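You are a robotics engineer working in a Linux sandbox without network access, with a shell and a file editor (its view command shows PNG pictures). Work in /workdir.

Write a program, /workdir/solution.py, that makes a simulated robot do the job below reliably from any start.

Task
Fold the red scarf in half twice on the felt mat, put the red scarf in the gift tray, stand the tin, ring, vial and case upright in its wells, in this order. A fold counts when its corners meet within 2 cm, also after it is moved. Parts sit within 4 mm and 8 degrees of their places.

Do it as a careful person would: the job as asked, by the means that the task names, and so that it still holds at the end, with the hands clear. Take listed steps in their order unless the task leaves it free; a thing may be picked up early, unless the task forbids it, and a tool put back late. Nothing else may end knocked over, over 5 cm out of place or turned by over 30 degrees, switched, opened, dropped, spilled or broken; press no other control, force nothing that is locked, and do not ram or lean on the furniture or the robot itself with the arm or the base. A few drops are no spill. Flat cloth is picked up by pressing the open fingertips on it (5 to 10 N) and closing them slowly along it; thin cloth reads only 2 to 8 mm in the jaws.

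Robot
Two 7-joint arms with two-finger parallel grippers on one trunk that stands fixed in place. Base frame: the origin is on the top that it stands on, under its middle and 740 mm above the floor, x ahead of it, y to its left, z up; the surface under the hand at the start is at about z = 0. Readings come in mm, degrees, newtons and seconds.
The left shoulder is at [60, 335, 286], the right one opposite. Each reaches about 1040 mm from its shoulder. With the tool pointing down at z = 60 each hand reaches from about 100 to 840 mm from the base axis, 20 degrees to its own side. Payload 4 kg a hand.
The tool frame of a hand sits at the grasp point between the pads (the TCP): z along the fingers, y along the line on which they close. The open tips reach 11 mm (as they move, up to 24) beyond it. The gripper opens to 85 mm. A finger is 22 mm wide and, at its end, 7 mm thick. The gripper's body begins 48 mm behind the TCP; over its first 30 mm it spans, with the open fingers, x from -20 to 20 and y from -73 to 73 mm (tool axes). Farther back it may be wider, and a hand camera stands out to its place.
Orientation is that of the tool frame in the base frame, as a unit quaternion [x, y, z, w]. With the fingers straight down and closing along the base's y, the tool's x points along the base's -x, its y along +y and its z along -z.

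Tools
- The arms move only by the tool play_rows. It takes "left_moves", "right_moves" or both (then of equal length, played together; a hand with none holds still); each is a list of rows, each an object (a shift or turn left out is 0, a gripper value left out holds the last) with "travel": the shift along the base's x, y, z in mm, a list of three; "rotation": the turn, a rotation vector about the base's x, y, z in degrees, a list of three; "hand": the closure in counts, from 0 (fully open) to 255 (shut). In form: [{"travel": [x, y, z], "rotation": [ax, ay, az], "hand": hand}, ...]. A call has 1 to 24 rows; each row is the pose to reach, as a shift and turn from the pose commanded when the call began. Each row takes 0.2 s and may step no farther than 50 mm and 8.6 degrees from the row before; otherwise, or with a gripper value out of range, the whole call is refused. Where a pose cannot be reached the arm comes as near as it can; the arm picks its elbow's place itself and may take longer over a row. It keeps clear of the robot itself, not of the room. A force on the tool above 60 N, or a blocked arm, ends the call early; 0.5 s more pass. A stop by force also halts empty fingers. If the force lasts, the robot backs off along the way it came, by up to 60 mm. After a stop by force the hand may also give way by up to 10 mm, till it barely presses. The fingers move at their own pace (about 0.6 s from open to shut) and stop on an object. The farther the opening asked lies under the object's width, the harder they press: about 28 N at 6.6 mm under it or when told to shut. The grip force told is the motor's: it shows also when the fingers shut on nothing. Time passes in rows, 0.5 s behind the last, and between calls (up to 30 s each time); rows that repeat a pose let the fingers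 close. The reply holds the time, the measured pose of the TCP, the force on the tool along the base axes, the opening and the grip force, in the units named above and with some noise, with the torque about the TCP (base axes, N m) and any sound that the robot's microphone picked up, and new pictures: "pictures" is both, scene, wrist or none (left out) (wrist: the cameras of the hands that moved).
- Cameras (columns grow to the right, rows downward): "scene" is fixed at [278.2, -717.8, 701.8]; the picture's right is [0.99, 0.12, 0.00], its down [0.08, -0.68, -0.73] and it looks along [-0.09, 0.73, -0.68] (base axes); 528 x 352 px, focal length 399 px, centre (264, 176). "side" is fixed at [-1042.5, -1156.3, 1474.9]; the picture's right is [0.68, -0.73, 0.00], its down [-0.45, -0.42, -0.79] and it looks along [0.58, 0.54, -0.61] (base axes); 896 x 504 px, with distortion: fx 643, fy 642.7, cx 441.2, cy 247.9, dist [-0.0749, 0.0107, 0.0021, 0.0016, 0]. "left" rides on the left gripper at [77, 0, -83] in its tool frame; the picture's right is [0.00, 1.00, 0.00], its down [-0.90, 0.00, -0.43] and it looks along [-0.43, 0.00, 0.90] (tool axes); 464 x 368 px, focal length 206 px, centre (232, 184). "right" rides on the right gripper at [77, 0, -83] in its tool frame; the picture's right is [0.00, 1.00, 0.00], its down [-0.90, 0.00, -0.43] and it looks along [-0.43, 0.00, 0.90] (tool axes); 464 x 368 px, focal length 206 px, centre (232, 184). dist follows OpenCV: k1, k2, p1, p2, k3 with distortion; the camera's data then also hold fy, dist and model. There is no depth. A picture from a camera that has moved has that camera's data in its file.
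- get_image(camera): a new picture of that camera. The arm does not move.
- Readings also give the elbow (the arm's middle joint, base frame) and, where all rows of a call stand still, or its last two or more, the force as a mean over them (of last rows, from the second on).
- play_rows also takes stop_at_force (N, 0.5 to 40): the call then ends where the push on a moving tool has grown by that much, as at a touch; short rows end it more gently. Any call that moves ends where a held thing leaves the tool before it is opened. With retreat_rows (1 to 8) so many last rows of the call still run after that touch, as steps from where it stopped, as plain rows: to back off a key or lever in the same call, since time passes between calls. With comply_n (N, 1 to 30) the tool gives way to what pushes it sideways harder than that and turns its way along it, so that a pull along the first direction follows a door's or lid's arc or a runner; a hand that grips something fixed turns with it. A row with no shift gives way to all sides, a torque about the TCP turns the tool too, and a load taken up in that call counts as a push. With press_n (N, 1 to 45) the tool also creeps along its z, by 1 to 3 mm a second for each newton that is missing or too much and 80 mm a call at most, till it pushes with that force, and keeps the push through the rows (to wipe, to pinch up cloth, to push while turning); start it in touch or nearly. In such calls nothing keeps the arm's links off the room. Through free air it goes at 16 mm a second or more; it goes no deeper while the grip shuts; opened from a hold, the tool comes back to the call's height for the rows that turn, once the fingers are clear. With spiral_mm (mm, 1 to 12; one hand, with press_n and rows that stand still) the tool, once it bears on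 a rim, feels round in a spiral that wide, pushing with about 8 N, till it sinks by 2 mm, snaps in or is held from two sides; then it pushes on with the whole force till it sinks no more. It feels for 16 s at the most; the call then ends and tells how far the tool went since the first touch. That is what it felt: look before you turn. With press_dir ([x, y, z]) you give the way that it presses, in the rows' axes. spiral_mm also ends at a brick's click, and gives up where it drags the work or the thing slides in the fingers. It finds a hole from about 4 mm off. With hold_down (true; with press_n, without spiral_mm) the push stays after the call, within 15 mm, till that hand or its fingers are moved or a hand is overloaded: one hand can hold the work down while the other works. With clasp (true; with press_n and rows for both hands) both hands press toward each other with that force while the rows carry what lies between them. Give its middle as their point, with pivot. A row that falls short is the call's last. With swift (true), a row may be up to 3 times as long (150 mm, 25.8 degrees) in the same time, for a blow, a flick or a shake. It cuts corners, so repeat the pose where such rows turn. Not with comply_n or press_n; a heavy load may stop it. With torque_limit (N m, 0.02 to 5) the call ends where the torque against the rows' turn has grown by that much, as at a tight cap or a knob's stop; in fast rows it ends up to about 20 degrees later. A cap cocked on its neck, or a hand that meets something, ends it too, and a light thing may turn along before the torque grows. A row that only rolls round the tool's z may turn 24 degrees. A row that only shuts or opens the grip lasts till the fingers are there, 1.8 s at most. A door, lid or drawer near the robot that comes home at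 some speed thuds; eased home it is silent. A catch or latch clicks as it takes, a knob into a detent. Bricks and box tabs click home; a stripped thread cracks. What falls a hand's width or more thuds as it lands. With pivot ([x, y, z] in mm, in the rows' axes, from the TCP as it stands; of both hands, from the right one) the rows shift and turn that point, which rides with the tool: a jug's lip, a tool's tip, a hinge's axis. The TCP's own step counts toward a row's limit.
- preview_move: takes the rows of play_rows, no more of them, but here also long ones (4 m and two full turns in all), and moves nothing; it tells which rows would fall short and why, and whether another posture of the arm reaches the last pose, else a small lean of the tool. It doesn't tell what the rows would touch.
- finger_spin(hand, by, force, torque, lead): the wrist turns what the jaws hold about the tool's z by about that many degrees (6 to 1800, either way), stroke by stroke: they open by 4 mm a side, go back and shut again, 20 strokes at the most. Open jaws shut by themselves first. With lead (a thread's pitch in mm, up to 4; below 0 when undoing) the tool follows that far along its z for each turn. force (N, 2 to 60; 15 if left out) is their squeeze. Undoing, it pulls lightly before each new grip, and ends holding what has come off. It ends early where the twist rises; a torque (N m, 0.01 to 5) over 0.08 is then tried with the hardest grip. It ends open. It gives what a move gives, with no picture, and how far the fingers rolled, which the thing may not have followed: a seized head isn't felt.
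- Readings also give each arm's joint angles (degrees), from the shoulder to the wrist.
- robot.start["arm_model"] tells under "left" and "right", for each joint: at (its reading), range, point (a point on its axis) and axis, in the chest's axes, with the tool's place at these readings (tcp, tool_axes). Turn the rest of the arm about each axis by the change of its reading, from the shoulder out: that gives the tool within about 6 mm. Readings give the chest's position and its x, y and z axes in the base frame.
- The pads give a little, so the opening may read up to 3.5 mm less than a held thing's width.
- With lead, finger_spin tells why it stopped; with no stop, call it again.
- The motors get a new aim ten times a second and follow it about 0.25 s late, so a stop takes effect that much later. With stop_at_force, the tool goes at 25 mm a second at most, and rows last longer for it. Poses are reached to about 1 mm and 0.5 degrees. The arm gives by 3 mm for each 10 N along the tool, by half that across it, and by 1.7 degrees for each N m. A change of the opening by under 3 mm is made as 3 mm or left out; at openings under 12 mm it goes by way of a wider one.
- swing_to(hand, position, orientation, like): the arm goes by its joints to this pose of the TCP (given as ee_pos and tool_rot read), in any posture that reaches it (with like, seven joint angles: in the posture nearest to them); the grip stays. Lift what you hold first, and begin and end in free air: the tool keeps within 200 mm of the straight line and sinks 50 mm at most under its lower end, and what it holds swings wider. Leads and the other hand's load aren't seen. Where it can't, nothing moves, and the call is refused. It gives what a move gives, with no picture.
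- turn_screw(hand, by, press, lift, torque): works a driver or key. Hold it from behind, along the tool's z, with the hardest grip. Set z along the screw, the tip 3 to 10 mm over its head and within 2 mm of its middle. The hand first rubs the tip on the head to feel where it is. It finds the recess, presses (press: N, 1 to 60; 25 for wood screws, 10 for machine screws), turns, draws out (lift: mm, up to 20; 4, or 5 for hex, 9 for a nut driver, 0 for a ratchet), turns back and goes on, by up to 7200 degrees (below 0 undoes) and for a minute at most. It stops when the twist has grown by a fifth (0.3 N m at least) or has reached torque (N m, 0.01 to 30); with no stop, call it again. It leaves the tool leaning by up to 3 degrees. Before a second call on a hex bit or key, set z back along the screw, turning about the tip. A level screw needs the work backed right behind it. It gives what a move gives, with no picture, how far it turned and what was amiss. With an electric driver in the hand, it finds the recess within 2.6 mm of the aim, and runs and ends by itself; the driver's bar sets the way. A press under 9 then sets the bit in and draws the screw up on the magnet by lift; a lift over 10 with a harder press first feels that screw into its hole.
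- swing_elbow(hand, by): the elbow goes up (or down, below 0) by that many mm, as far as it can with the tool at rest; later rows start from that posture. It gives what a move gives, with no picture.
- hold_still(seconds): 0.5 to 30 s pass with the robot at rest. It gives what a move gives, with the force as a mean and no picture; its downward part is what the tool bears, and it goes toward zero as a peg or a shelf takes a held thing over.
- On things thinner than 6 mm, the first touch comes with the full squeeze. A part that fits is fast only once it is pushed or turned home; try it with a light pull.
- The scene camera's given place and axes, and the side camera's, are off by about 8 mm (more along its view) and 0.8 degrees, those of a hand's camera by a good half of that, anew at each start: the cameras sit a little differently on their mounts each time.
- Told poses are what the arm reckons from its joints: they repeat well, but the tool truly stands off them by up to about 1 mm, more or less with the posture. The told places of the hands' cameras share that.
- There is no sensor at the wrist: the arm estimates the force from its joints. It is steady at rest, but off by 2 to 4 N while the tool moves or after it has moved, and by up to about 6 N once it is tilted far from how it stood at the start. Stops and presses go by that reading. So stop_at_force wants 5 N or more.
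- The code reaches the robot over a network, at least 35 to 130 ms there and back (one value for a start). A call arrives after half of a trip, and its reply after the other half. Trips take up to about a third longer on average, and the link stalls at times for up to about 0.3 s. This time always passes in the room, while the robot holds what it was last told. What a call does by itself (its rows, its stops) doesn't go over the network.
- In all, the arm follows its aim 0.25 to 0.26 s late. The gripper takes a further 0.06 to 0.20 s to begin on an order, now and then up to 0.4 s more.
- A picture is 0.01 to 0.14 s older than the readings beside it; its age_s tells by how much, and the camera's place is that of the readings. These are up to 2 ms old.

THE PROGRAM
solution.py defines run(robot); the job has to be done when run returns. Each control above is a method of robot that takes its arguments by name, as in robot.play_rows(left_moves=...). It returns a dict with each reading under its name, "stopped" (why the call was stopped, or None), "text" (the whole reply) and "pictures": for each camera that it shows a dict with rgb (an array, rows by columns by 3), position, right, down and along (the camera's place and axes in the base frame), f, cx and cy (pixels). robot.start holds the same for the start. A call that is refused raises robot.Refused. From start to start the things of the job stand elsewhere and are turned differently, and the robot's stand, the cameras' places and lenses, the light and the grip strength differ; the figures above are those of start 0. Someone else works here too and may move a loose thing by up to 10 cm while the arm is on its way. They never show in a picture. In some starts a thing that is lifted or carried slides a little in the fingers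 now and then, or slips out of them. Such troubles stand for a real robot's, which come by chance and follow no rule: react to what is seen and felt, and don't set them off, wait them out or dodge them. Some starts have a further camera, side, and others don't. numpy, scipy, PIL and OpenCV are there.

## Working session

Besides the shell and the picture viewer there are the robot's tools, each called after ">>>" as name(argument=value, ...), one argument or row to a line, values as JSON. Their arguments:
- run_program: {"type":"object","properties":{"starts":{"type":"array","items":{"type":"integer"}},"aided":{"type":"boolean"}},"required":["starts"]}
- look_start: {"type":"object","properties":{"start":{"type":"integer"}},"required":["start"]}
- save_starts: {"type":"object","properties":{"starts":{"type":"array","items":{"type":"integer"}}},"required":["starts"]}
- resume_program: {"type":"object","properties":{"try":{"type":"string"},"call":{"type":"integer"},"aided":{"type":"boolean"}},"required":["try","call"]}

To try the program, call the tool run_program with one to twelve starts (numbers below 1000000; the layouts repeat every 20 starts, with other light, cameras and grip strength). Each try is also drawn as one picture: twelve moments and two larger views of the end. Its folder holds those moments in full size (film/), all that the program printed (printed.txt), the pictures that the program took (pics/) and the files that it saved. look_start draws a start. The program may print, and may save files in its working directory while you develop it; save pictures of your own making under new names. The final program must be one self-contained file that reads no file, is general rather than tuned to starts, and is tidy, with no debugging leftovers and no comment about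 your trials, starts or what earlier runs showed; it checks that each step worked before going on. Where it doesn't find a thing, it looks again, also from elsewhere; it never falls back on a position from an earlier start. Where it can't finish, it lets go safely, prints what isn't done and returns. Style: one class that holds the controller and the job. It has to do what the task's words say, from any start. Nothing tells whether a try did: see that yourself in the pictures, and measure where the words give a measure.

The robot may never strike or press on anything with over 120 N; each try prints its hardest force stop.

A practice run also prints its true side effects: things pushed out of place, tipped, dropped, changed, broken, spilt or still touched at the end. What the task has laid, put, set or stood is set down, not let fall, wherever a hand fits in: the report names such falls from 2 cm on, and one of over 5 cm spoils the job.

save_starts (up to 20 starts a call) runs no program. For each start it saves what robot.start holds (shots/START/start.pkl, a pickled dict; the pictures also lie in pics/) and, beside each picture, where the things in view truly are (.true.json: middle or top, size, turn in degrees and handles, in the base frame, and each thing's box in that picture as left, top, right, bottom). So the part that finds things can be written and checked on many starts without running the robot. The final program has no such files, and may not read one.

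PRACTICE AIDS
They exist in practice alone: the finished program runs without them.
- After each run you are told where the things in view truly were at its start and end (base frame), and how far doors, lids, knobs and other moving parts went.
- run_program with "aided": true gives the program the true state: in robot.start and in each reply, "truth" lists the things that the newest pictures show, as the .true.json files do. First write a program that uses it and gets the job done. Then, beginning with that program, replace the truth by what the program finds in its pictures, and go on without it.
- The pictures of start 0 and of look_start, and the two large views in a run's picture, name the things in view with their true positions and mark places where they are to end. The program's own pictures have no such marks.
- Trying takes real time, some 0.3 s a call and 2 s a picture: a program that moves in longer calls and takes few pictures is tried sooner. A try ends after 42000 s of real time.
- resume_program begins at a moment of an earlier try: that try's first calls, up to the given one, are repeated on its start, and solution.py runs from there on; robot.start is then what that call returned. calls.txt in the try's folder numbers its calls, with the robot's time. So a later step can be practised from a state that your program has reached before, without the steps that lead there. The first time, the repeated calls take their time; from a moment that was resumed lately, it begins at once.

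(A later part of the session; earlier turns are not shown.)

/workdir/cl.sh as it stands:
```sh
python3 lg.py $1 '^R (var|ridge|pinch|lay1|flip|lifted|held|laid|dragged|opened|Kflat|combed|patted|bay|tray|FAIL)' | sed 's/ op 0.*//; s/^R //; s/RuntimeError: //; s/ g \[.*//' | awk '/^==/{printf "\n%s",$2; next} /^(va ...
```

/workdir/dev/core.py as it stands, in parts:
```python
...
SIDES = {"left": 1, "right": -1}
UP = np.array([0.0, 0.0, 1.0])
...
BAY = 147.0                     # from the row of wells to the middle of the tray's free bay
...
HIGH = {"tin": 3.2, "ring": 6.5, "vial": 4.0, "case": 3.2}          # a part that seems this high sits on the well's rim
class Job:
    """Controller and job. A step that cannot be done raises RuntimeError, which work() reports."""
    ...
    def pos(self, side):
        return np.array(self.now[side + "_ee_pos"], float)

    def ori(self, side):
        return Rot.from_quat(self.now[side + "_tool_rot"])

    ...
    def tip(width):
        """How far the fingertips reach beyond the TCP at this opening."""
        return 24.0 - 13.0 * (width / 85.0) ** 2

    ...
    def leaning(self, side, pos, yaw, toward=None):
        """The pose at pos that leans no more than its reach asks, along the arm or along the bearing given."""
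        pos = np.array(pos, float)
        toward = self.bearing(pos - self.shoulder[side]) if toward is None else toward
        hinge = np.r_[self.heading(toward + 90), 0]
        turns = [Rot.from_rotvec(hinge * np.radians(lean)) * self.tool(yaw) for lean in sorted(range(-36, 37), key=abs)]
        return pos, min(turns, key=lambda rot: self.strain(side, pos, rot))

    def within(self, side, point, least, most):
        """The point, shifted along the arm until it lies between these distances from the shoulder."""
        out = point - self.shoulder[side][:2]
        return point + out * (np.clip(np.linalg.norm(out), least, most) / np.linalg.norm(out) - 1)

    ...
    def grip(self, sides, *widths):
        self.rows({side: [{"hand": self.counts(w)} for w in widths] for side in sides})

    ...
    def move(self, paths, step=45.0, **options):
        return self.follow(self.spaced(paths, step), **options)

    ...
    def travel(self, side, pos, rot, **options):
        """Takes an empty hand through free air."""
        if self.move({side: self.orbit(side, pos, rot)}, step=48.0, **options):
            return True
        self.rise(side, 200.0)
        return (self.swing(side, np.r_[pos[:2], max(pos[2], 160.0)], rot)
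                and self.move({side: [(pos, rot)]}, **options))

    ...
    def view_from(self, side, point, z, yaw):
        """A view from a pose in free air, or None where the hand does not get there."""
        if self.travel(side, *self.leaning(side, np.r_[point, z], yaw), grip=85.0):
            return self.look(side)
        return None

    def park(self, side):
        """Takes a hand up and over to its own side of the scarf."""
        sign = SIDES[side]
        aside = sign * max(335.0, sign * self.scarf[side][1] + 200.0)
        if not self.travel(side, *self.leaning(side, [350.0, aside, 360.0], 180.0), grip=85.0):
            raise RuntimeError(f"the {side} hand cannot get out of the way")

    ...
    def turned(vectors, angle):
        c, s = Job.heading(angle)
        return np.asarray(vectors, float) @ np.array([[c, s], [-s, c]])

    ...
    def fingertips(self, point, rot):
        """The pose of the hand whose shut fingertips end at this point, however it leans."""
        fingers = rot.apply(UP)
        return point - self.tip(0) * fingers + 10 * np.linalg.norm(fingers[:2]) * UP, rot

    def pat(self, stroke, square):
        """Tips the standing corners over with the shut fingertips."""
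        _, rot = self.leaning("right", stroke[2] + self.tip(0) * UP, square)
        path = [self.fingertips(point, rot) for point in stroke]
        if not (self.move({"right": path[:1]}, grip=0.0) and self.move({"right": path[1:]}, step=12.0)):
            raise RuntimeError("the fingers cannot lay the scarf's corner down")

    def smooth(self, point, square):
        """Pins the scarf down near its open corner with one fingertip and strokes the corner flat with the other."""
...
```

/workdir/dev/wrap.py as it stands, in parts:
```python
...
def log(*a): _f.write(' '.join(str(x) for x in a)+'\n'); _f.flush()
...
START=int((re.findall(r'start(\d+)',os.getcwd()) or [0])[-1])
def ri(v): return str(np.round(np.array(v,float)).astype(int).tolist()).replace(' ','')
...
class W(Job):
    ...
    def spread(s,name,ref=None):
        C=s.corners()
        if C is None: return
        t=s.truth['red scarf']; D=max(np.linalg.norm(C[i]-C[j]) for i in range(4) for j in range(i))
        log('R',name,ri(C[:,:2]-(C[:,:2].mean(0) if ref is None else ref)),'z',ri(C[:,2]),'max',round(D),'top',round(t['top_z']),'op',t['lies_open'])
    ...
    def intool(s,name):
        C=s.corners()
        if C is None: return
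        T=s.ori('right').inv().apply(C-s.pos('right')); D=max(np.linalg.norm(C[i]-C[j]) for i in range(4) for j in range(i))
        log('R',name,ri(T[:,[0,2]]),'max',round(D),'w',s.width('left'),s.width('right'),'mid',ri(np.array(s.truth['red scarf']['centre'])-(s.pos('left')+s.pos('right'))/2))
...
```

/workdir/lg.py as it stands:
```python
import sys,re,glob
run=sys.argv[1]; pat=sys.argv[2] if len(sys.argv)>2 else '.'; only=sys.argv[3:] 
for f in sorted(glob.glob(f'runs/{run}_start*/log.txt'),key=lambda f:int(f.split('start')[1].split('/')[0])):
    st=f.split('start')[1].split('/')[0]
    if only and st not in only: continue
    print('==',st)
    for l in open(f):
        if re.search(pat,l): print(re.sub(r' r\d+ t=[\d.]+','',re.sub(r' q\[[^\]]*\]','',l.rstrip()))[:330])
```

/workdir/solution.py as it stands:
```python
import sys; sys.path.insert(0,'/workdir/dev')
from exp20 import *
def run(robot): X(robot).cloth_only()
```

View /workdir/t2.png

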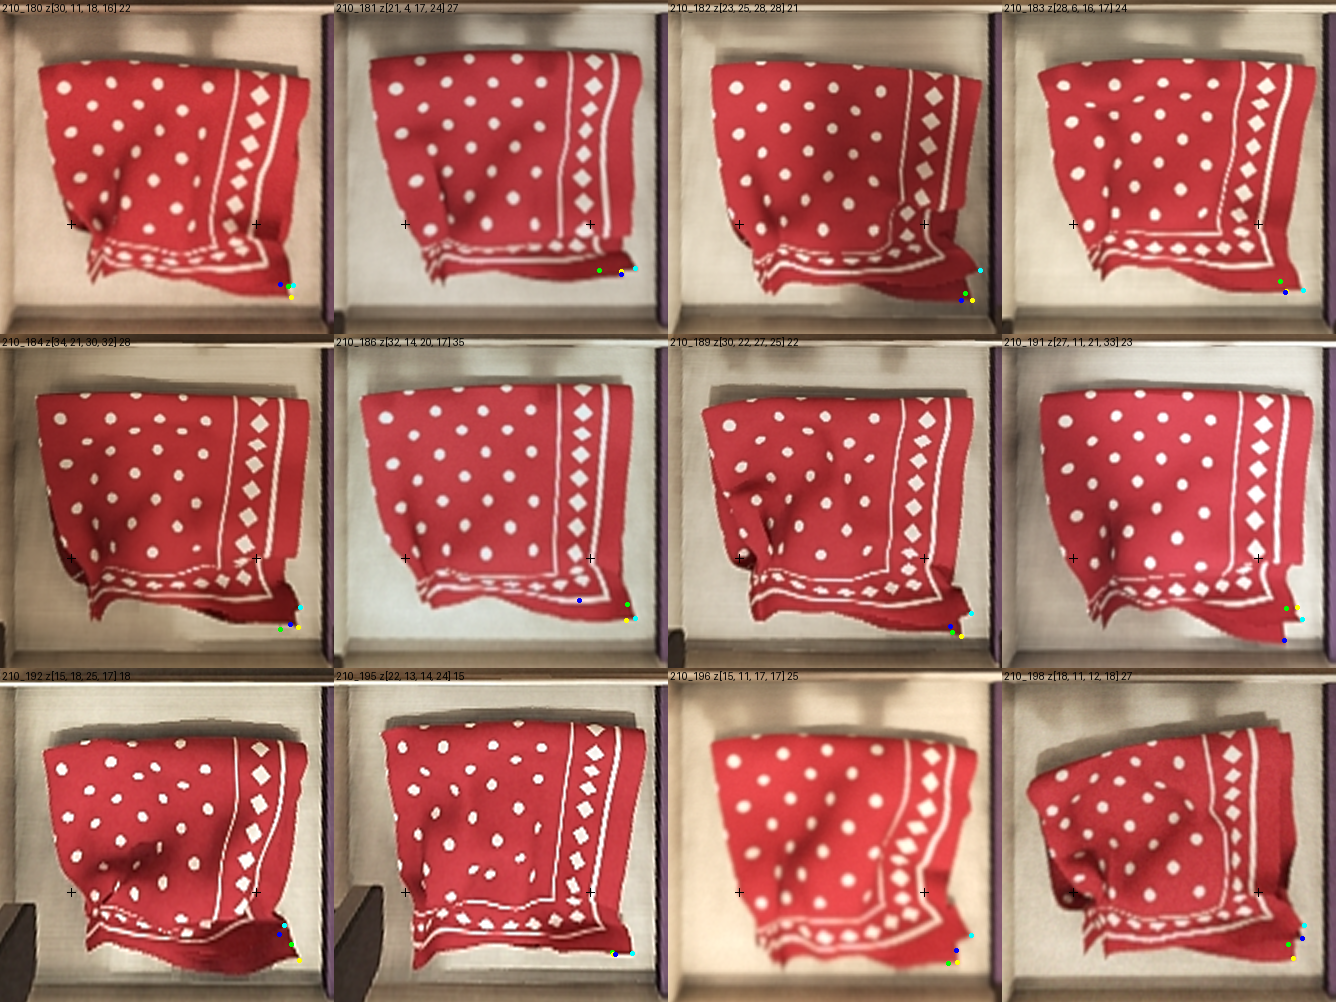

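View /workdir/t1.png

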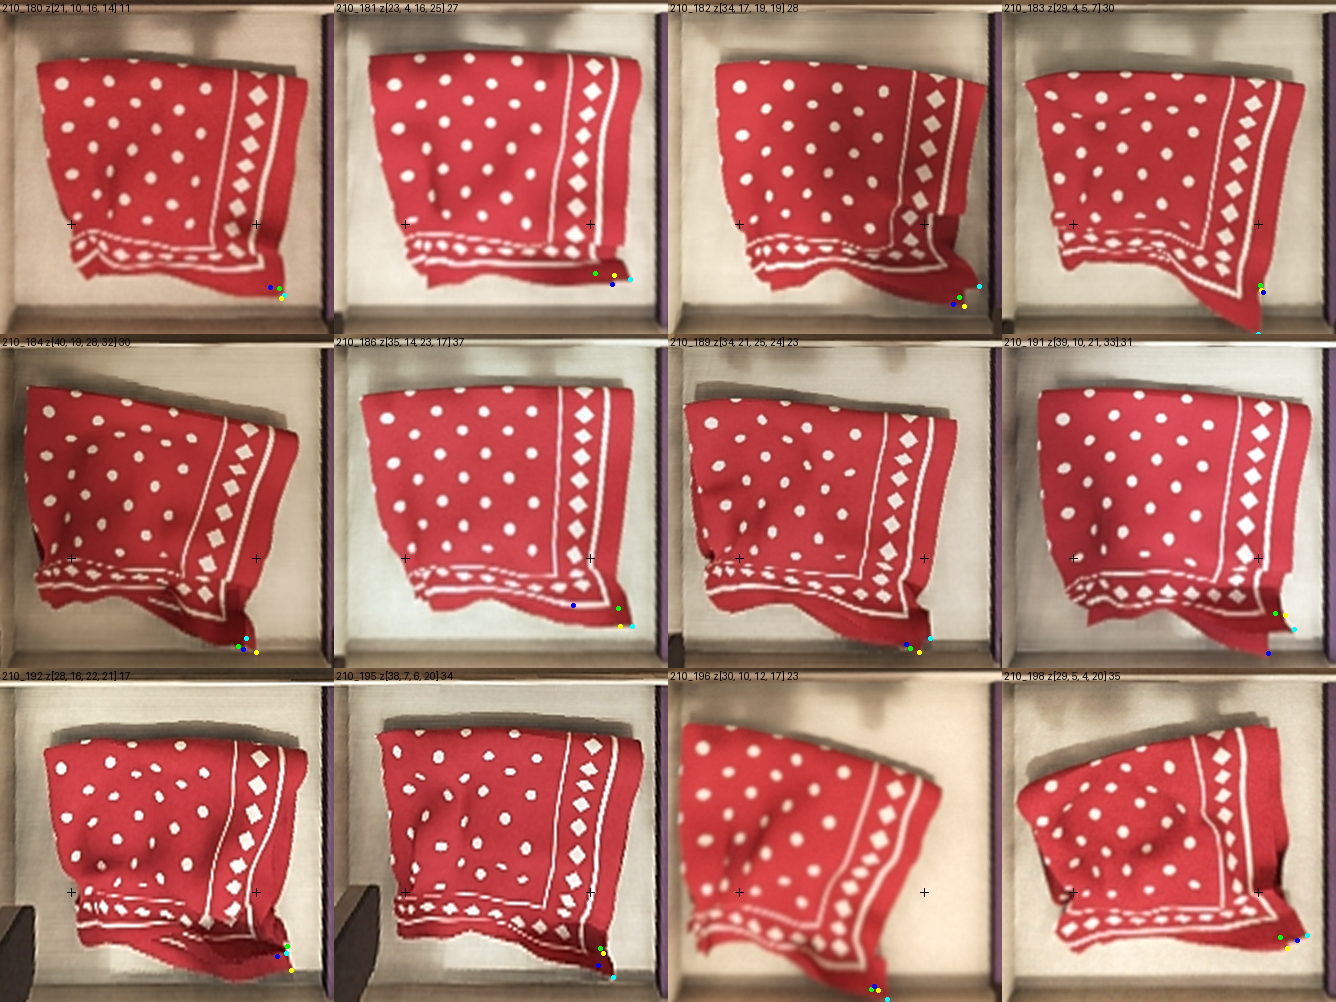

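```bash
cd /workdir
cat > dev/exp21.py <<'E'
from wrap import *
import core
Z=(46,60)[START%2]
core.LAY=((83,185,0),(76,150,0),(38,111,-5),(-5,(Z+104)/2,-13),((-46,-38)[START%2],Z,-20))
class X(W):
    def shifted(s,point,x,y,z): return point+np.r_[s.turned([x,y],s.insert[5]),z]
    def tips(s,side): return s.pos(side)+s.tip(0)*s.ori(side).apply(UP)
    def release(s,square):
        s.intool('laid'); log('R roll',Z,[ri(s.ori(h).apply(UP)*57) for h in SIDES])
        held=s.tips('right')*(1,1,0); start={h:s.pos(h) for h in SIDES}
        s.grip(SIDES,14,30)
        s.move({h:[s.shifted(start[h],x,0,z) for x,z in ((-20,5),(-25,30),(0,70))] for h in SIDES},step=12.)
        s.spread('opened'); s.park('left')
        bay=s.insert[:2]+s.turned([0,BAY],s.insert[5])
        s.view_from('right',s.within('right',bay,260,640),180.,180.)
        held=np.r_[bay+s.turned([-42,0],s.insert[5]),0]*(1,0,0)+held*(0,1,0)+[0,-6,0]
        stroke=[s.shifted(held,*p) for p in ((12,0,55),(5,-5,40),(-23,-14,9),(-23,-14,60))]
        _,rot=s.leaning('right',stroke[2]+s.tip(0)*UP,square)
        s.travel('right',*s.fingertips(stroke[0]+30*UP,rot),grip=0.)
        Job.pat(s,stroke,square); s.spread('patted')
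        Job.smooth(s,s.shifted(held,8,-11,10),square)
E
sed -i 's/exp20/exp21/' solution.py; python3 -c "import solution"; sed -i 's/|laid|/|laid|roll|/' cl.sh
```

```text
(no output)
```

>>> run_program(
  starts=[200,201,202,203,204,206,209,211,212,215,217,218],
  aided=true,
)

```text
start 200: the program ran to its end; ended at 192 s after 85 calls; force stops 0; side effects: none; picture: runs/211_start200/film.png
truly, at the start (base frame, mm): red scarf middle [400.0, 353.0, 3.0], its own corners [[220.0, 533.0, 3.0], [220.0, 173.0, 3.0], [580.0, 173.0, 3.0], [580.0, 533.0, 3.0]], 100% lying open; felt mat top [460.0, 373.0, 3.0], turned 90.0 degrees; gift tray top [292.0, -37.0, 4.0], turned 90.0 degrees; hair pin tin middle [81.0, -224.0, 13.0], turned -163.0 degrees; wooden scarf ring middle [187.0, -309.0, 13.0], turned 4.0 degrees; glitter vial middle [101.0, -143.0, 21.0], turned -26.0 degrees; brooch case middle [392.0, -306.0, 15.0], turned -133.0 degrees; small wicker basket middle [504.0, -78.0, 20.0], turned -91.0 degrees; gift tray middle [292.0, -77.0, 15.0], turned -90.0 degrees
truly, at the end (base frame, mm): red scarf middle [269.0, -34.0, 11.0], its own corners [[186.0, -112.0, 5.0], [196.0, -112.0, 4.0], [188.0, -112.0, 5.0], [188.0, -108.0, 5.0]], 20% lying open; felt mat top [460.0, 373.0, 3.0], turned 90.0 degrees; gift tray top [292.0, -37.0, 4.0], turned 90.0 degrees; hair pin tin middle [81.0, -224.0, 13.0], turned -163.0 degrees; wooden scarf ring middle [187.0, -309.0, 13.0], turned 4.0 degrees; glitter vial middle [101.0, -143.0, 21.0], turned -26.0 degrees; brooch case middle [392.0, -306.0, 15.0], turned -133.0 degrees; gift tray middle [292.0, -77.0, 15.0], turned -90.0 degrees; small wicker basket middle [508.0, -74.0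, 20.0], turned -91.0 degrees; folded teal t-shirt middle [345.0, 768.0, 31.0], turned -89.0 degrees; folded teal t-shirt middle [355.0, 772.0, 10.0], turned -91.0 degrees

start 201: the program ran to its end; ended at 197 s after 84 calls; force stops 0; side effects: none; picture: runs/211_start201/film.png
truly, at the start (base frame, mm): red scarf middle [400.0, 353.0, 3.0], its own corners [[220.0, 533.0, 3.0], [220.0, 173.0, 3.0], [580.0, 173.0, 3.0], [580.0, 533.0, 3.0]], 100% lying open; felt mat top [460.0, 373.0, 3.0], turned 90.0 degrees; gift tray top [292.0, -37.0, 4.0], turned 90.0 degrees; hair pin tin middle [217.0, -318.0, 13.0], turned 50.0 degrees; wooden scarf ring middle [302.0, -301.0, 13.0], turned -33.0 degrees; glitter vial middle [503.0, -315.0, 21.0], turned 85.0 degrees; brooch case middle [396.0, -309.0, 15.0], turned -169.0 degrees; small wicker basket middle [566.0, -109.0, 20.0], turned -74.0 degrees; gift tray middle [292.0, -77.0, 15.0], turned -90.0 degrees; bare hair stick middle [232.0, -446.0, 22.0], turned -90.0 degrees; bare hair stick middle [232.0, -484.0, 22.0], turned -90.0 degrees; stick rest middle [210.0, -485.0, 11.0], turned -90.0 degrees; bare hair stick middle [232.0, -522.0, 22.0], turned -90.0 degrees; hair stick pattern card middle [619.0, -645.0, 133.0], turned -90.0 degrees
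truly, at the end (base frame, mm): red scarf middle [274.0, -32.0, 11.0], its own corners [[189.0, -118.0, 17.0], [193.0, -103.0, 5.0], [186.0, -108.0, 4.0], [188.0, -107.0, 5.0]], 21% lying open; felt mat top [460.0, 373.0, 3.0], turned 90.0 degrees; gift tray top [292.0, -37.0, 4.0], turned 90.0 degrees; hair pin tin middle [217.0, -318.0, 13.0], turned 50.0 degrees; wooden scarf ring middle [302.0, -301.0, 13.0], turned -33.0 degrees; glitter vial middle [503.0, -315.0, 21.0], turned 85.0 degrees; brooch case middle [396.0, -309.0, 15.0], turned -169.0 degrees; gift tray middle [292.0, -77.0, 15.0], turned -90.0 degrees; small wicker basket middle [566.0, -109.0, 20.0], turned -74.0 degrees; folded teal t-shirt middle [345.0, 768.0, 31.0], turned -89.0 degrees; folded teal t-shirt middle [355.0, 772.0, 10.0], turned -91.0 degrees

start 202: the program ran to its end; ended at 212 s after 101 calls; force stops 0; side effects: none; picture: runs/211_start202/film.png
truly, at the start (base frame, mm): red scarf middle [400.0, 153.0, 3.0], its own corners [[220.0, 333.0, 3.0], [220.0, -27.0, 3.0], [580.0, -27.0, 3.0], [580.0, 333.0, 3.0]], 100% lying open; felt mat top [460.0, 173.0, 3.0], turned 90.0 degrees; gift tray top [292.0, -238.0, 4.0], turned 90.0 degrees; hair pin tin middle [545.0, -533.0, 13.0], turned -57.0 degrees; wooden scarf ring middle [162.0, -542.0, 13.0], turned -142.0 degrees; glitter vial middle [369.0, -502.0, 21.0], turned 82.0 degrees; brooch case middle [301.0, -531.0, 15.0], turned -171.0 degrees; bare hair stick middle [232.0, -647.0, 22.0], turned -90.0 degrees; bare hair stick middle [232.0, -685.0, 22.0], turned -90.0 degrees; bare hair stick middle [232.0, -723.0, 22.0], turned -90.0 degrees; hair stick pattern card middle [619.0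, -845.0, 133.0], turned -90.0 degrees; stick rest middle [210.0, -685.0, 11.0], turned -90.0 degrees; small wicker basket middle [531.0, -291.0, 20.0], turned -88.0 degrees; pearl bead middle [260.0, -830.0, 11.0], turned -90.0 degrees; pearl bead middle [210.0, -830.0, 11.0], turned -90.0 degrees; gift tray middle [292.0, -278.0, 15.0], turned -90.0 degrees
truly, at the end (base frame, mm): red scarf middle [271.0, -241.0, 12.0], its own corners [[194.0, -307.0, 8.0], [188.0, -313.0, 4.0], [188.0, -321.0, 4.0], [187.0, -288.0, 9.0]], 21% lying open; felt mat top [460.0, 173.0, 3.0], turned 90.0 degrees; gift tray top [292.0, -238.0, 4.0], turned 90.0 degrees; hair pin tin middle [545.0, -533.0, 13.0], turned -57.0 degrees; wooden scarf ring middle [162.0, -542.0, 13.0], turned -142.0 degrees; glitter vial middle [369.0, -502.0, 21.0], turned 82.0 degrees; brooch case middle [301.0, -531.0, 15.0], turned -171.0 degrees; gift tray middle [292.0, -278.0, 15.0], turned -90.0 degrees; small wicker basket middle [535.0, -285.0, 20.0], turned -89.0 degrees; folded teal t-shirt middle [345.0, 568.0, 31.0], turned -89.0 degrees; folded teal t-shirt middle [355.0, 572.0, 10.0], turned -91.0 degrees

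start 203: the program ran to its end; ended at 189 s after 85 calls; force stops 0; side effects: none; picture: runs/211_start203/film.png
truly, at the start (base frame, mm): red scarf middle [400.0, 353.0, 3.0], its own corners [[220.0, 533.0, 3.0], [220.0, 173.0, 3.0], [580.0, 173.0, 3.0], [580.0, 533.0, 3.0]], 100% lying open; felt mat top [460.0, 373.0, 3.0], turned 90.0 degrees; gift tray top [292.0, -38.0, 4.0], turned 90.0 degrees; hair pin tin middle [21.0, -241.0, 13.0], turned 1.0 degrees; wooden scarf ring middle [322.0, -288.0, 13.0], turned 91.0 degrees; glitter vial middle [374.0, -270.0, 21.0], turned -58.0 degrees; brooch case middle [108.0, -138.0, 15.0], turned 102.0 degrees; small wicker basket middle [523.0, -125.0, 20.0], turned -90.0 degrees; gift tray middle [292.0, -78.0, 15.0], turned -90.0 degrees; bare hair stick middle [232.0, -447.0, 22.0], turned -90.0 degrees
truly, at the end (base frame, mm): red scarf middle [277.0, -32.0, 12.0], its own corners [[197.0, -109.0, 16.0], [201.0, -109.0, 4.0], [194.0, -112.0, 4.0], [198.0, -106.0, 7.0]], 21% lying open; felt mat top [460.0, 373.0, 3.0], turned 90.0 degrees; gift tray top [292.0, -37.0, 4.0], turned 90.0 degrees; hair pin tin middle [21.0, -241.0, 13.0], turned 1.0 degrees; wooden scarf ring middle [322.0, -288.0, 13.0], turned 91.0 degrees; glitter vial middle [374.0, -270.0, 21.0], turned -58.0 degrees; brooch case middle [108.0, -138.0, 15.0], turned 102.0 degrees; gift tray middle [292.0, -77.0, 15.0], turned -90.0 degrees; small wicker basket middle [523.0, -125.0, 20.0], turned -90.0 degrees; folded teal t-shirt middle [345.0, 768.0, 31.0], turned -89.0 degrees; folded teal t-shirt middle [355.0, 772.0, 10.0], turned -91.0 degrees

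start 204: the program ran to its end; ended at 186 s after 86 calls; force stops 0; side effects: none; picture: runs/211_start204/film.png
truly, at the start (base frame, mm): red scarf middle [400.0, 53.0, 3.0], its own corners [[220.0, 233.0, 3.0], [220.0, -127.0, 3.0], [580.0, -127.0, 3.0], [580.0, 233.0, 3.0]], 100% lying open; felt mat top [460.0, 73.0, 3.0], turned 90.0 degrees; gift tray top [292.0, -338.0, 4.0], turned 90.0 degrees; hair pin tin middle [565.0, -610.0, 13.0], turned 148.0 degrees; wooden scarf ring middle [143.0, -638.0, 13.0], turned 179.0 degrees; glitter vial middle [202.0, -559.0, 21.0], turned -104.0 degrees; brooch case middle [487.0, -625.0, 15.0], turned 161.0 degrees; bare hair stick middle [232.0, -747.0, 22.0], turned -90.0 degrees; bare hair stick middle [232.0, -785.0, 22.0], turned -90.0 degrees; stick rest middle [210.0, -785.0, 11.0], turned -90.0 degrees; bare hair stick middle [232.0, -823.0, 22.0], turned -90.0 degrees; spacer bead middle [160.0, -930.0, 8.0], turned -90.0 degrees; pearl bead middle [210.0, -930.0, 11.0], turned -90.0 degrees; pearl bead middle [260.0, -930.0, 11.0], turned -90.0 degrees; gift tray middle [292.0, -378.0, 15.0], turned -90.0 degrees
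truly, at the end (base frame, mm): red scarf middle [280.0, -331.0, 13.0], its own corners [[191.0, -403.0, 5.0], [206.0, -408.0, 4.0], [197.0, -408.0, 5.0], [194.0, -398.0, 5.0]], 21% lying open; felt mat top [460.0, 73.0, 3.0], turned 90.0 degrees; gift tray top [292.0, -338.0, 4.0], turned 90.0 degrees; hair pin tin middle [565.0, -610.0, 13.0], turned 148.0 degrees; wooden scarf ring middle [143.0, -638.0, 13.0], turned 179.0 degrees; glitter vial middle [202.0, -559.0, 21.0], turned -104.0 degrees; brooch case middle [487.0, -625.0, 15.0], turned 161.0 degrees; gift tray middle [292.0, -378.0, 15.0], turned -90.0 degrees; small wicker basket middle [498.0, -391.0, 20.0], turned -91.0 degrees; folded teal t-shirt middle [345.0, 468.0, 31.0], turned -89.0 degrees; folded teal t-shirt middle [355.0, 472.0, 10.0], turned -91.0 degrees

start 206: the program ran to its end; ended at 202 s after 93 calls; force stops 0; side effects: none; picture: runs/211_start206/film.png
truly, at the start (base frame, mm): red scarf middle [400.0, -47.0, 3.0], its own corners [[220.0, 133.0, 3.0], [220.0, -227.0, 3.0], [580.0, -227.0, 3.0], [580.0, 133.0, 3.0]], 100% lying open; felt mat top [460.0, -27.0, 3.0], turned 90.0 degrees; gift tray top [292.0, -437.0, 4.0], turned 90.0 degrees; hair pin tin middle [270.0, -767.0, 13.0], turned 86.0 degrees; wooden scarf ring middle [413.0, -722.0, 13.0], turned 141.0 degrees; glitter vial middle [91.0, -730.0, 21.0], turned -140.0 degrees; brooch case middle [123.0, -661.0, 15.0], turned 90.0 degrees; bare hair stick middle [232.0, -846.0, 22.0], turned -90.0 degrees; bare hair stick middle [232.0, -884.0, 22.0], turned -90.0 degrees; stick rest middle [210.0, -885.0, 11.0], turned -90.0 degrees; bare hair stick middle [232.0, -922.0, 22.0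], turned -90.0 degrees; spacer bead middle [160.0, -1030.0, 8.0], turned -90.0 degrees; pearl bead middle [210.0, -1030.0, 11.0], turned -90.0 degrees; pearl bead middle [260.0, -1030.0, 11.0], turned -90.0 degrees
truly, at the end (base frame, mm): red scarf middle [265.0, -434.0, 12.0], its own corners [[186.0, -503.0, 24.0], [190.0, -510.0, 5.0], [188.0, -511.0, 6.0], [186.0, -489.0, 5.0]], 20% lying open; felt mat top [460.0, -27.0, 3.0], turned 90.0 degrees; gift tray top [292.0, -437.0, 4.0], turned 90.0 degrees; hair pin tin middle [270.0, -767.0, 13.0], turned 86.0 degrees; wooden scarf ring middle [413.0, -722.0, 13.0], turned 141.0 degrees; glitter vial middle [91.0, -730.0, 21.0], turned -140.0 degrees; brooch case middle [123.0, -661.0, 15.0], turned 90.0 degrees; gift tray middle [292.0, -477.0, 15.0], turned -90.0 degrees; small wicker basket middle [496.0, -487.0, 20.0], turned -90.0 degrees; folded teal t-shirt middle [345.0, 368.0, 31.0], turned -89.0 degrees; folded teal t-shirt middle [355.0, 372.0, 10.0], turned -91.0 degrees

start 209: the program ran to its end; ended at 200 s after 85 calls; force stops 0; side effects: none; picture: runs/211_start209/film.png
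truly, at the start (base frame, mm): red scarf middle [350.0, -97.0, 3.0], its own corners [[170.0, 83.0, 3.0], [170.0, -277.0, 3.0], [530.0, -277.0, 3.0], [530.0, 83.0, 3.0]], 100% lying open; felt mat top [410.0, -77.0, 3.0], turned 90.0 degrees; gift tray top [242.0, -487.0, 4.0], turned 90.0 degrees; hair pin tin middle [11.0, -748.0, 13.0], turned 102.0 degrees; wooden scarf ring middle [230.0, -786.0, 13.0], turned 177.0 degrees; glitter vial middle [86.0, -677.0, 21.0], turned -39.0 degrees; brooch case middle [464.0, -746.0, 15.0], turned -91.0 degrees; small wicker basket middle [462.0, -536.0, 20.0], turned -96.0 degrees; gift tray middle [242.0, -527.0, 15.0], turned -90.0 degrees
truly, at the end (base frame, mm): red scarf middle [226.0, -487.0, 11.0], its own corners [[147.0, -573.0, 10.0], [151.0, -563.0, 4.0], [148.0, -569.0, 5.0], [148.0, -559.0, 5.0]], 20% lying open; felt mat top [410.0, -77.0, 3.0], turned 90.0 degrees; gift tray top [242.0, -487.0, 4.0], turned 90.0 degrees; hair pin tin middle [11.0, -748.0, 13.0], turned 102.0 degrees; wooden scarf ring middle [230.0, -786.0, 13.0], turned 177.0 degrees; glitter vial middle [86.0, -677.0, 21.0], turned -39.0 degrees; brooch case middle [464.0, -746.0, 15.0], turned -91.0 degrees; gift tray middle [242.0, -527.0, 15.0], turned -90.0 degrees; small wicker basket middle [462.0, -536.0, 20.0], turned -96.0 degrees; folded teal t-shirt middle [295.0, 318.0, 31.0], turned -89.0 degrees; folded teal t-shirt middle [305.0, 322.0, 10.0], turned -91.0 degrees; teal t-shirt middle [598.0, 402.0, 40.0], its own corners (two of the hem, then the upper outer ends) [[519.0, 397.0, 9.0], [591.0, 406.0, 9.0], [647.0, 304.0, 9.0], [543.0, 479.0, 9.0]], the middle of its top edge [682.0, 380.0, 13.0], 20% lying open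; wicker basket middle [595.0, 393.0, 45.0], turned -90.0 degrees

start 211: the program ran to its end; ended at 191 s after 85 calls; force stops 0; side effects: none; picture: runs/211_start211/film.png
truly, at the start (base frame, mm): red scarf middle [400.0, 53.0, 3.0], its own corners [[220.0, 233.0, 3.0], [220.0, -127.0, 3.0], [580.0, -127.0, 3.0], [580.0, 233.0, 3.0]], 100% lying open; felt mat top [460.0, 73.0, 3.0], turned 90.0 degrees; gift tray top [292.0, -338.0, 4.0], turned 90.0 degrees; hair pin tin middle [388.0, -616.0, 13.0], turned -72.0 degrees; wooden scarf ring middle [167.0, -580.0, 13.0], turned 93.0 degrees; glitter vial middle [100.0, -637.0, 21.0], turned 35.0 degrees; brooch case middle [512.0, -626.0, 15.0], turned 39.0 degrees; small wicker basket middle [522.0, -392.0, 20.0], turned -99.0 degrees; gift tray middle [292.0, -378.0, 15.0], turned -90.0 degrees; bare hair stick middle [232.0, -747.0, 22.0], turned -90.0 degrees; bare hair stick middle [232.0, -785.0, 22.0], turned -90.0 degrees; stick rest middle [210.0, -785.0, 11.0], turned -90.0 degrees; bare hair stick middle [232.0, -823.0, 22.0], turned -90.0 degrees; hair stick pattern card middle [619.0, -945.0, 133.0], turned -90.0 degrees
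truly, at the end (base frame, mm): red scarf middle [280.0, -331.0, 15.0], its own corners [[193.0, -403.0, 18.0], [206.0, -404.0, 9.0], [196.0, -401.0, 11.0], [204.0, -398.0, 12.0]], 21% lying open; felt mat top [460.0, 73.0, 3.0], turned 90.0 degrees; gift tray top [292.0, -337.0, 4.0], turned 90.0 degrees; hair pin tin middle [388.0, -616.0, 13.0], turned -72.0 degrees; wooden scarf ring middle [167.0, -580.0, 13.0], turned 93.0 degrees; glitter vial middle [100.0, -637.0, 21.0], turned 35.0 degrees; brooch case middle [512.0, -626.0, 15.0], turned 39.0 degrees; gift tray middle [292.0, -377.0, 15.0], turned -90.0 degrees; small wicker basket middle [522.0, -392.0, 20.0], turned -99.0 degrees; folded teal t-shirt middle [345.0, 468.0, 31.0], turned -89.0 degrees; folded teal t-shirt middle [355.0, 472.0, 10.0], turned -91.0 degrees

start 212: the program ran to its end; ended at 185 s after 86 calls; force stops 0; side effects: none; picture: runs/211_start212/film.png
truly, at the start (base frame, mm): red scarf middle [350.0, 3.0, 3.0], its own corners [[170.0, 183.0, 3.0], [170.0, -177.0, 3.0], [530.0, -177.0, 3.0], [530.0, 183.0, 3.0]], 100% lying open; felt mat top [410.0, 23.0, 3.0], turned 90.0 degrees; gift tray top [242.0, -387.0, 4.0], turned 90.0 degrees; hair pin tin middle [75.0, -614.0, 13.0], turned 163.0 degrees; wooden scarf ring middle [369.0, -690.0, 13.0], turned 30.0 degrees; glitter vial middle [469.0, -695.0, 21.0], turned -77.0 degrees; brooch case middle [290.0, -664.0, 15.0], turned -11.0 degrees; bare hair stick middle [182.0, -796.0, 22.0], turned -90.0 degrees; bare hair stick middle [182.0, -834.0, 22.0], turned -90.0 degrees; bare hair stick middle [182.0, -872.0, 22.0], turned -90.0 degrees; stick rest middle [160.0, -835.0, 11.0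], turned -90.0 degrees; pearl bead middle [210.0, -980.0, 11.0], turned -90.0 degrees; pearl bead middle [160.0, -980.0, 11.0], turned -90.0 degrees; spacer bead middle [110.0, -980.0, 8.0], turned -90.0 degrees; bead tray middle [160.0, -1080.0, 5.0], turned -90.0 degrees; gift tray middle [242.0, -427.0, 15.0], turned -90.0 degrees
truly, at the end (base frame, mm): red scarf middle [223.0, -387.0, 13.0], its own corners [[152.0, -466.0, 13.0], [148.0, -440.0, 4.0], [147.0, -460.0, 4.0], [154.0, -453.0, 8.0]], 19% lying open; felt mat top [410.0, 23.0, 3.0], turned 90.0 degrees; gift tray top [242.0, -387.0, 4.0], turned 90.0 degrees; hair pin tin middle [75.0, -614.0, 13.0], turned 163.0 degrees; wooden scarf ring middle [369.0, -690.0, 13.0], turned 30.0 degrees; glitter vial middle [469.0, -695.0, 21.0], turned -77.0 degrees; brooch case middle [290.0, -664.0, 15.0], turned -11.0 degrees; gift tray middle [242.0, -427.0, 15.0], turned -90.0 degrees; small wicker basket middle [457.0, -438.0, 20.0], turned -92.0 degrees; folded teal t-shirt middle [295.0, 418.0, 31.0], turned -89.0 degrees; folded teal t-shirt middle [305.0, 422.0, 10.0], turned -91.0 degrees; teal t-shirt middle [598.0, 502.0, 40.0], its own corners (two of the hem, then the upper outer ends) [[519.0, 497.0, 9.0], [591.0, 506.0, 9.0], [647.0, 404.0, 9.0], [543.0, 579.0, 9.0]], the middle of its top edge [682.0, 480.0, 13.0], 20% lying open; wicker basket middle [595.0, 493.0, 45.0], turned -90.0 degrees

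start 215: the program ran to its end; ended at 185 s after 85 calls; force stops 0; side effects: none; picture: runs/211_start215/film.png
truly, at the start (base frame, mm): red scarf middle [350.0, 3.0, 3.0], its own corners [[170.0, 183.0, 3.0], [170.0, -177.0, 3.0], [530.0, -177.0, 3.0], [530.0, 183.0, 3.0]], 100% lying open; felt mat top [410.0, 23.0, 3.0], turned 90.0 degrees; gift tray top [242.0, -387.0, 4.0], turned 90.0 degrees; hair pin tin middle [44.0, -629.0, 13.0], turned 74.0 degrees; wooden scarf ring middle [260.0, -647.0, 13.0], turned -21.0 degrees; glitter vial middle [366.0, -710.0, 21.0], turned 144.0 degrees; brooch case middle [429.0, -690.0, 15.0], turned -3.0 degrees; bare hair stick middle [182.0, -796.0, 22.0], turned -90.0 degrees; bare hair stick middle [182.0, -834.0, 22.0], turned -90.0 degrees; bare hair stick middle [182.0, -872.0, 22.0], turned -90.0 degrees; stick rest middle [160.0, -835.0, 11.0], turned -90.0 degrees; pearl bead middle [210.0, -980.0, 11.0], turned -90.0 degrees; pearl bead middle [160.0, -980.0, 11.0], turned -90.0 degrees; spacer bead middle [110.0, -980.0, 8.0], turned -90.0 degrees; bead tray middle [160.0, -1080.0, 5.0], turned -90.0 degrees; gift tray middle [242.0, -427.0, 15.0], turned -90.0 degrees
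truly, at the end (base frame, mm): red scarf middle [229.0, -383.0, 13.0], its own corners [[155.0, -463.0, 12.0], [152.0, -449.0, 4.0], [152.0, -464.0, 10.0], [154.0, -446.0, 15.0]], 21% lying open; felt mat top [410.0, 23.0, 3.0], turned 90.0 degrees; gift tray top [242.0, -387.0, 4.0], turned 90.0 degrees; hair pin tin middle [44.0, -629.0, 13.0], turned 74.0 degrees; wooden scarf ring middle [260.0, -647.0, 13.0], turned -21.0 degrees; glitter vial middle [366.0, -710.0, 21.0], turned 144.0 degrees; brooch case middle [429.0, -690.0, 15.0], turned -3.0 degrees; gift tray middle [242.0, -427.0, 15.0], turned -90.0 degrees; small wicker basket middle [490.0, -452.0, 20.0], turned -93.0 degrees; folded teal t-shirt middle [295.0, 418.0, 31.0], turned -89.0 degrees; folded teal t-shirt middle [305.0, 422.0, 10.0], turned -91.0 degrees; teal t-shirt middle [598.0, 502.0, 40.0], its own corners (two of the hem, then the upper outer ends) [[519.0, 497.0, 9.0], [591.0, 506.0, 9.0], [647.0, 404.0, 9.0], [543.0, 579.0, 9.0]], the middle of its top edge [682.0, 480.0, 13.0], 20% lying open; wicker basket middle [595.0, 493.0, 45.0], turned -90.0 degrees

start 217: the program ran to its end; ended at 192 s after 85 calls; force stops 0; side effects: none; picture: runs/211_start217/film.png
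truly, at the start (base frame, mm): red scarf middle [400.0, 353.0, 3.0], its own corners [[220.0, 533.0, 3.0], [220.0, 173.0, 3.0], [580.0, 173.0, 3.0], [580.0, 533.0, 3.0]], 100% lying open; felt mat top [460.0, 373.0, 3.0], turned 90.0 degrees; gift tray top [292.0, -37.0, 4.0], turned 90.0 degrees; hair pin tin middle [339.0, -333.0, 13.0], turned 129.0 degrees; wooden scarf ring middle [109.0, -187.0, 13.0], turned 130.0 degrees; glitter vial middle [527.0, -282.0, 21.0], turned -107.0 degrees; brooch case middle [194.0, -327.0, 15.0], turned -143.0 degrees; small wicker basket middle [516.0, -85.0, 20.0], turned -87.0 degrees; gift tray middle [292.0, -77.0, 15.0], turned -90.0 degrees; bare hair stick middle [232.0, -446.0, 22.0], turned -90.0 degrees; bare hair stick middle [232.0, -484.0, 22.0], turned -90.0 degrees; stick rest middle [210.0, -485.0, 11.0], turned -90.0 degrees; bare hair stick middle [232.0, -522.0, 22.0], turned -90.0 degrees; hair stick pattern card middle [619.0, -645.0, 133.0], turned -90.0 degrees
truly, at the end (base frame, mm): red scarf middle [284.0, -35.0, 14.0], its own corners [[207.0, -115.0, 18.0], [214.0, -111.0, 6.0], [202.0, -112.0, 14.0], [202.0, -106.0, 13.0]], 20% lying open; felt mat top [460.0, 373.0, 3.0], turned 90.0 degrees; gift tray top [292.0, -37.0, 4.0], turned 90.0 degrees; hair pin tin middle [339.0, -333.0, 13.0], turned 129.0 degrees; wooden scarf ring middle [109.0, -187.0, 13.0], turned 130.0 degrees; glitter vial middle [527.0, -282.0, 21.0], turned -107.0 degrees; brooch case middle [194.0, -327.0, 15.0], turned -143.0 degrees; gift tray middle [292.0, -77.0, 15.0], turned -90.0 degrees; small wicker basket middle [516.0, -76.0, 20.0], turned -88.0 degrees; folded teal t-shirt middle [345.0, 768.0, 31.0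], turned -89.0 degrees; folded teal t-shirt middle [355.0, 772.0, 10.0], turned -91.0 degrees

start 218: the program ran to its end; ended at 201 s after 87 calls; force stops 0; side effects: none; picture: runs/211_start218/film.png
truly, at the start (base frame, mm): red scarf middle [350.0, 353.0, 3.0], its own corners [[170.0, 533.0, 3.0], [170.0, 173.0, 3.0], [530.0, 173.0, 3.0], [530.0, 533.0, 3.0]], 100% lying open; felt mat top [410.0, 373.0, 3.0], turned 90.0 degrees; gift tray top [242.0, -38.0, 4.0], turned 90.0 degrees; hair pin tin middle [373.0, -304.0, 13.0], turned -97.0 degrees; wooden scarf ring middle [189.0, -349.0, 13.0], turned 143.0 degrees; glitter vial middle [449.0, -348.0, 21.0], turned 24.0 degrees; brooch case middle [179.0, -275.0, 15.0], turned -66.0 degrees; small wicker basket middle [482.0, -86.0, 20.0], turned -90.0 degrees; gift tray middle [242.0, -78.0, 15.0], turned -90.0 degrees; bare hair stick middle [182.0, -447.0, 22.0], turned -90.0 degrees; hair stick pattern card middle [569.0, -645.0, 133.0], turned -90.0 degrees; bare hair stick middle [182.0, -485.0, 22.0], turned -90.0 degrees; stick rest middle [160.0, -485.0, 11.0], turned -90.0 degrees; bare hair stick middle [182.0, -523.0, 22.0], turned -90.0 degrees
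truly, at the end (base frame, mm): red scarf middle [218.0, -36.0, 11.0], its own corners [[143.0, -118.0, 30.0], [154.0, -101.0, 4.0], [141.0, -115.0, 7.0], [141.0, -114.0, 10.0]], 21% lying open; felt mat top [410.0, 373.0, 3.0], turned 90.0 degrees; gift tray top [242.0, -38.0, 4.0], turned 90.0 degrees; hair pin tin middle [373.0, -304.0, 13.0], turned -97.0 degrees; wooden scarf ring middle [189.0, -349.0, 13.0], turned 143.0 degrees; glitter vial middle [449.0, -348.0, 21.0], turned 24.0 degrees; brooch case middle [179.0, -275.0, 15.0], turned -66.0 degrees; gift tray middle [242.0, -78.0, 15.0], turned -90.0 degrees; small wicker basket middle [481.0, -80.0, 20.0], turned -92.0 degrees; folded teal t-shirt middle [295.0, 768.0, 31.0], turned -89.0 degrees; folded teal t-shirt middle [305.0, 772.0, 10.0], turned -91.0 degrees
```

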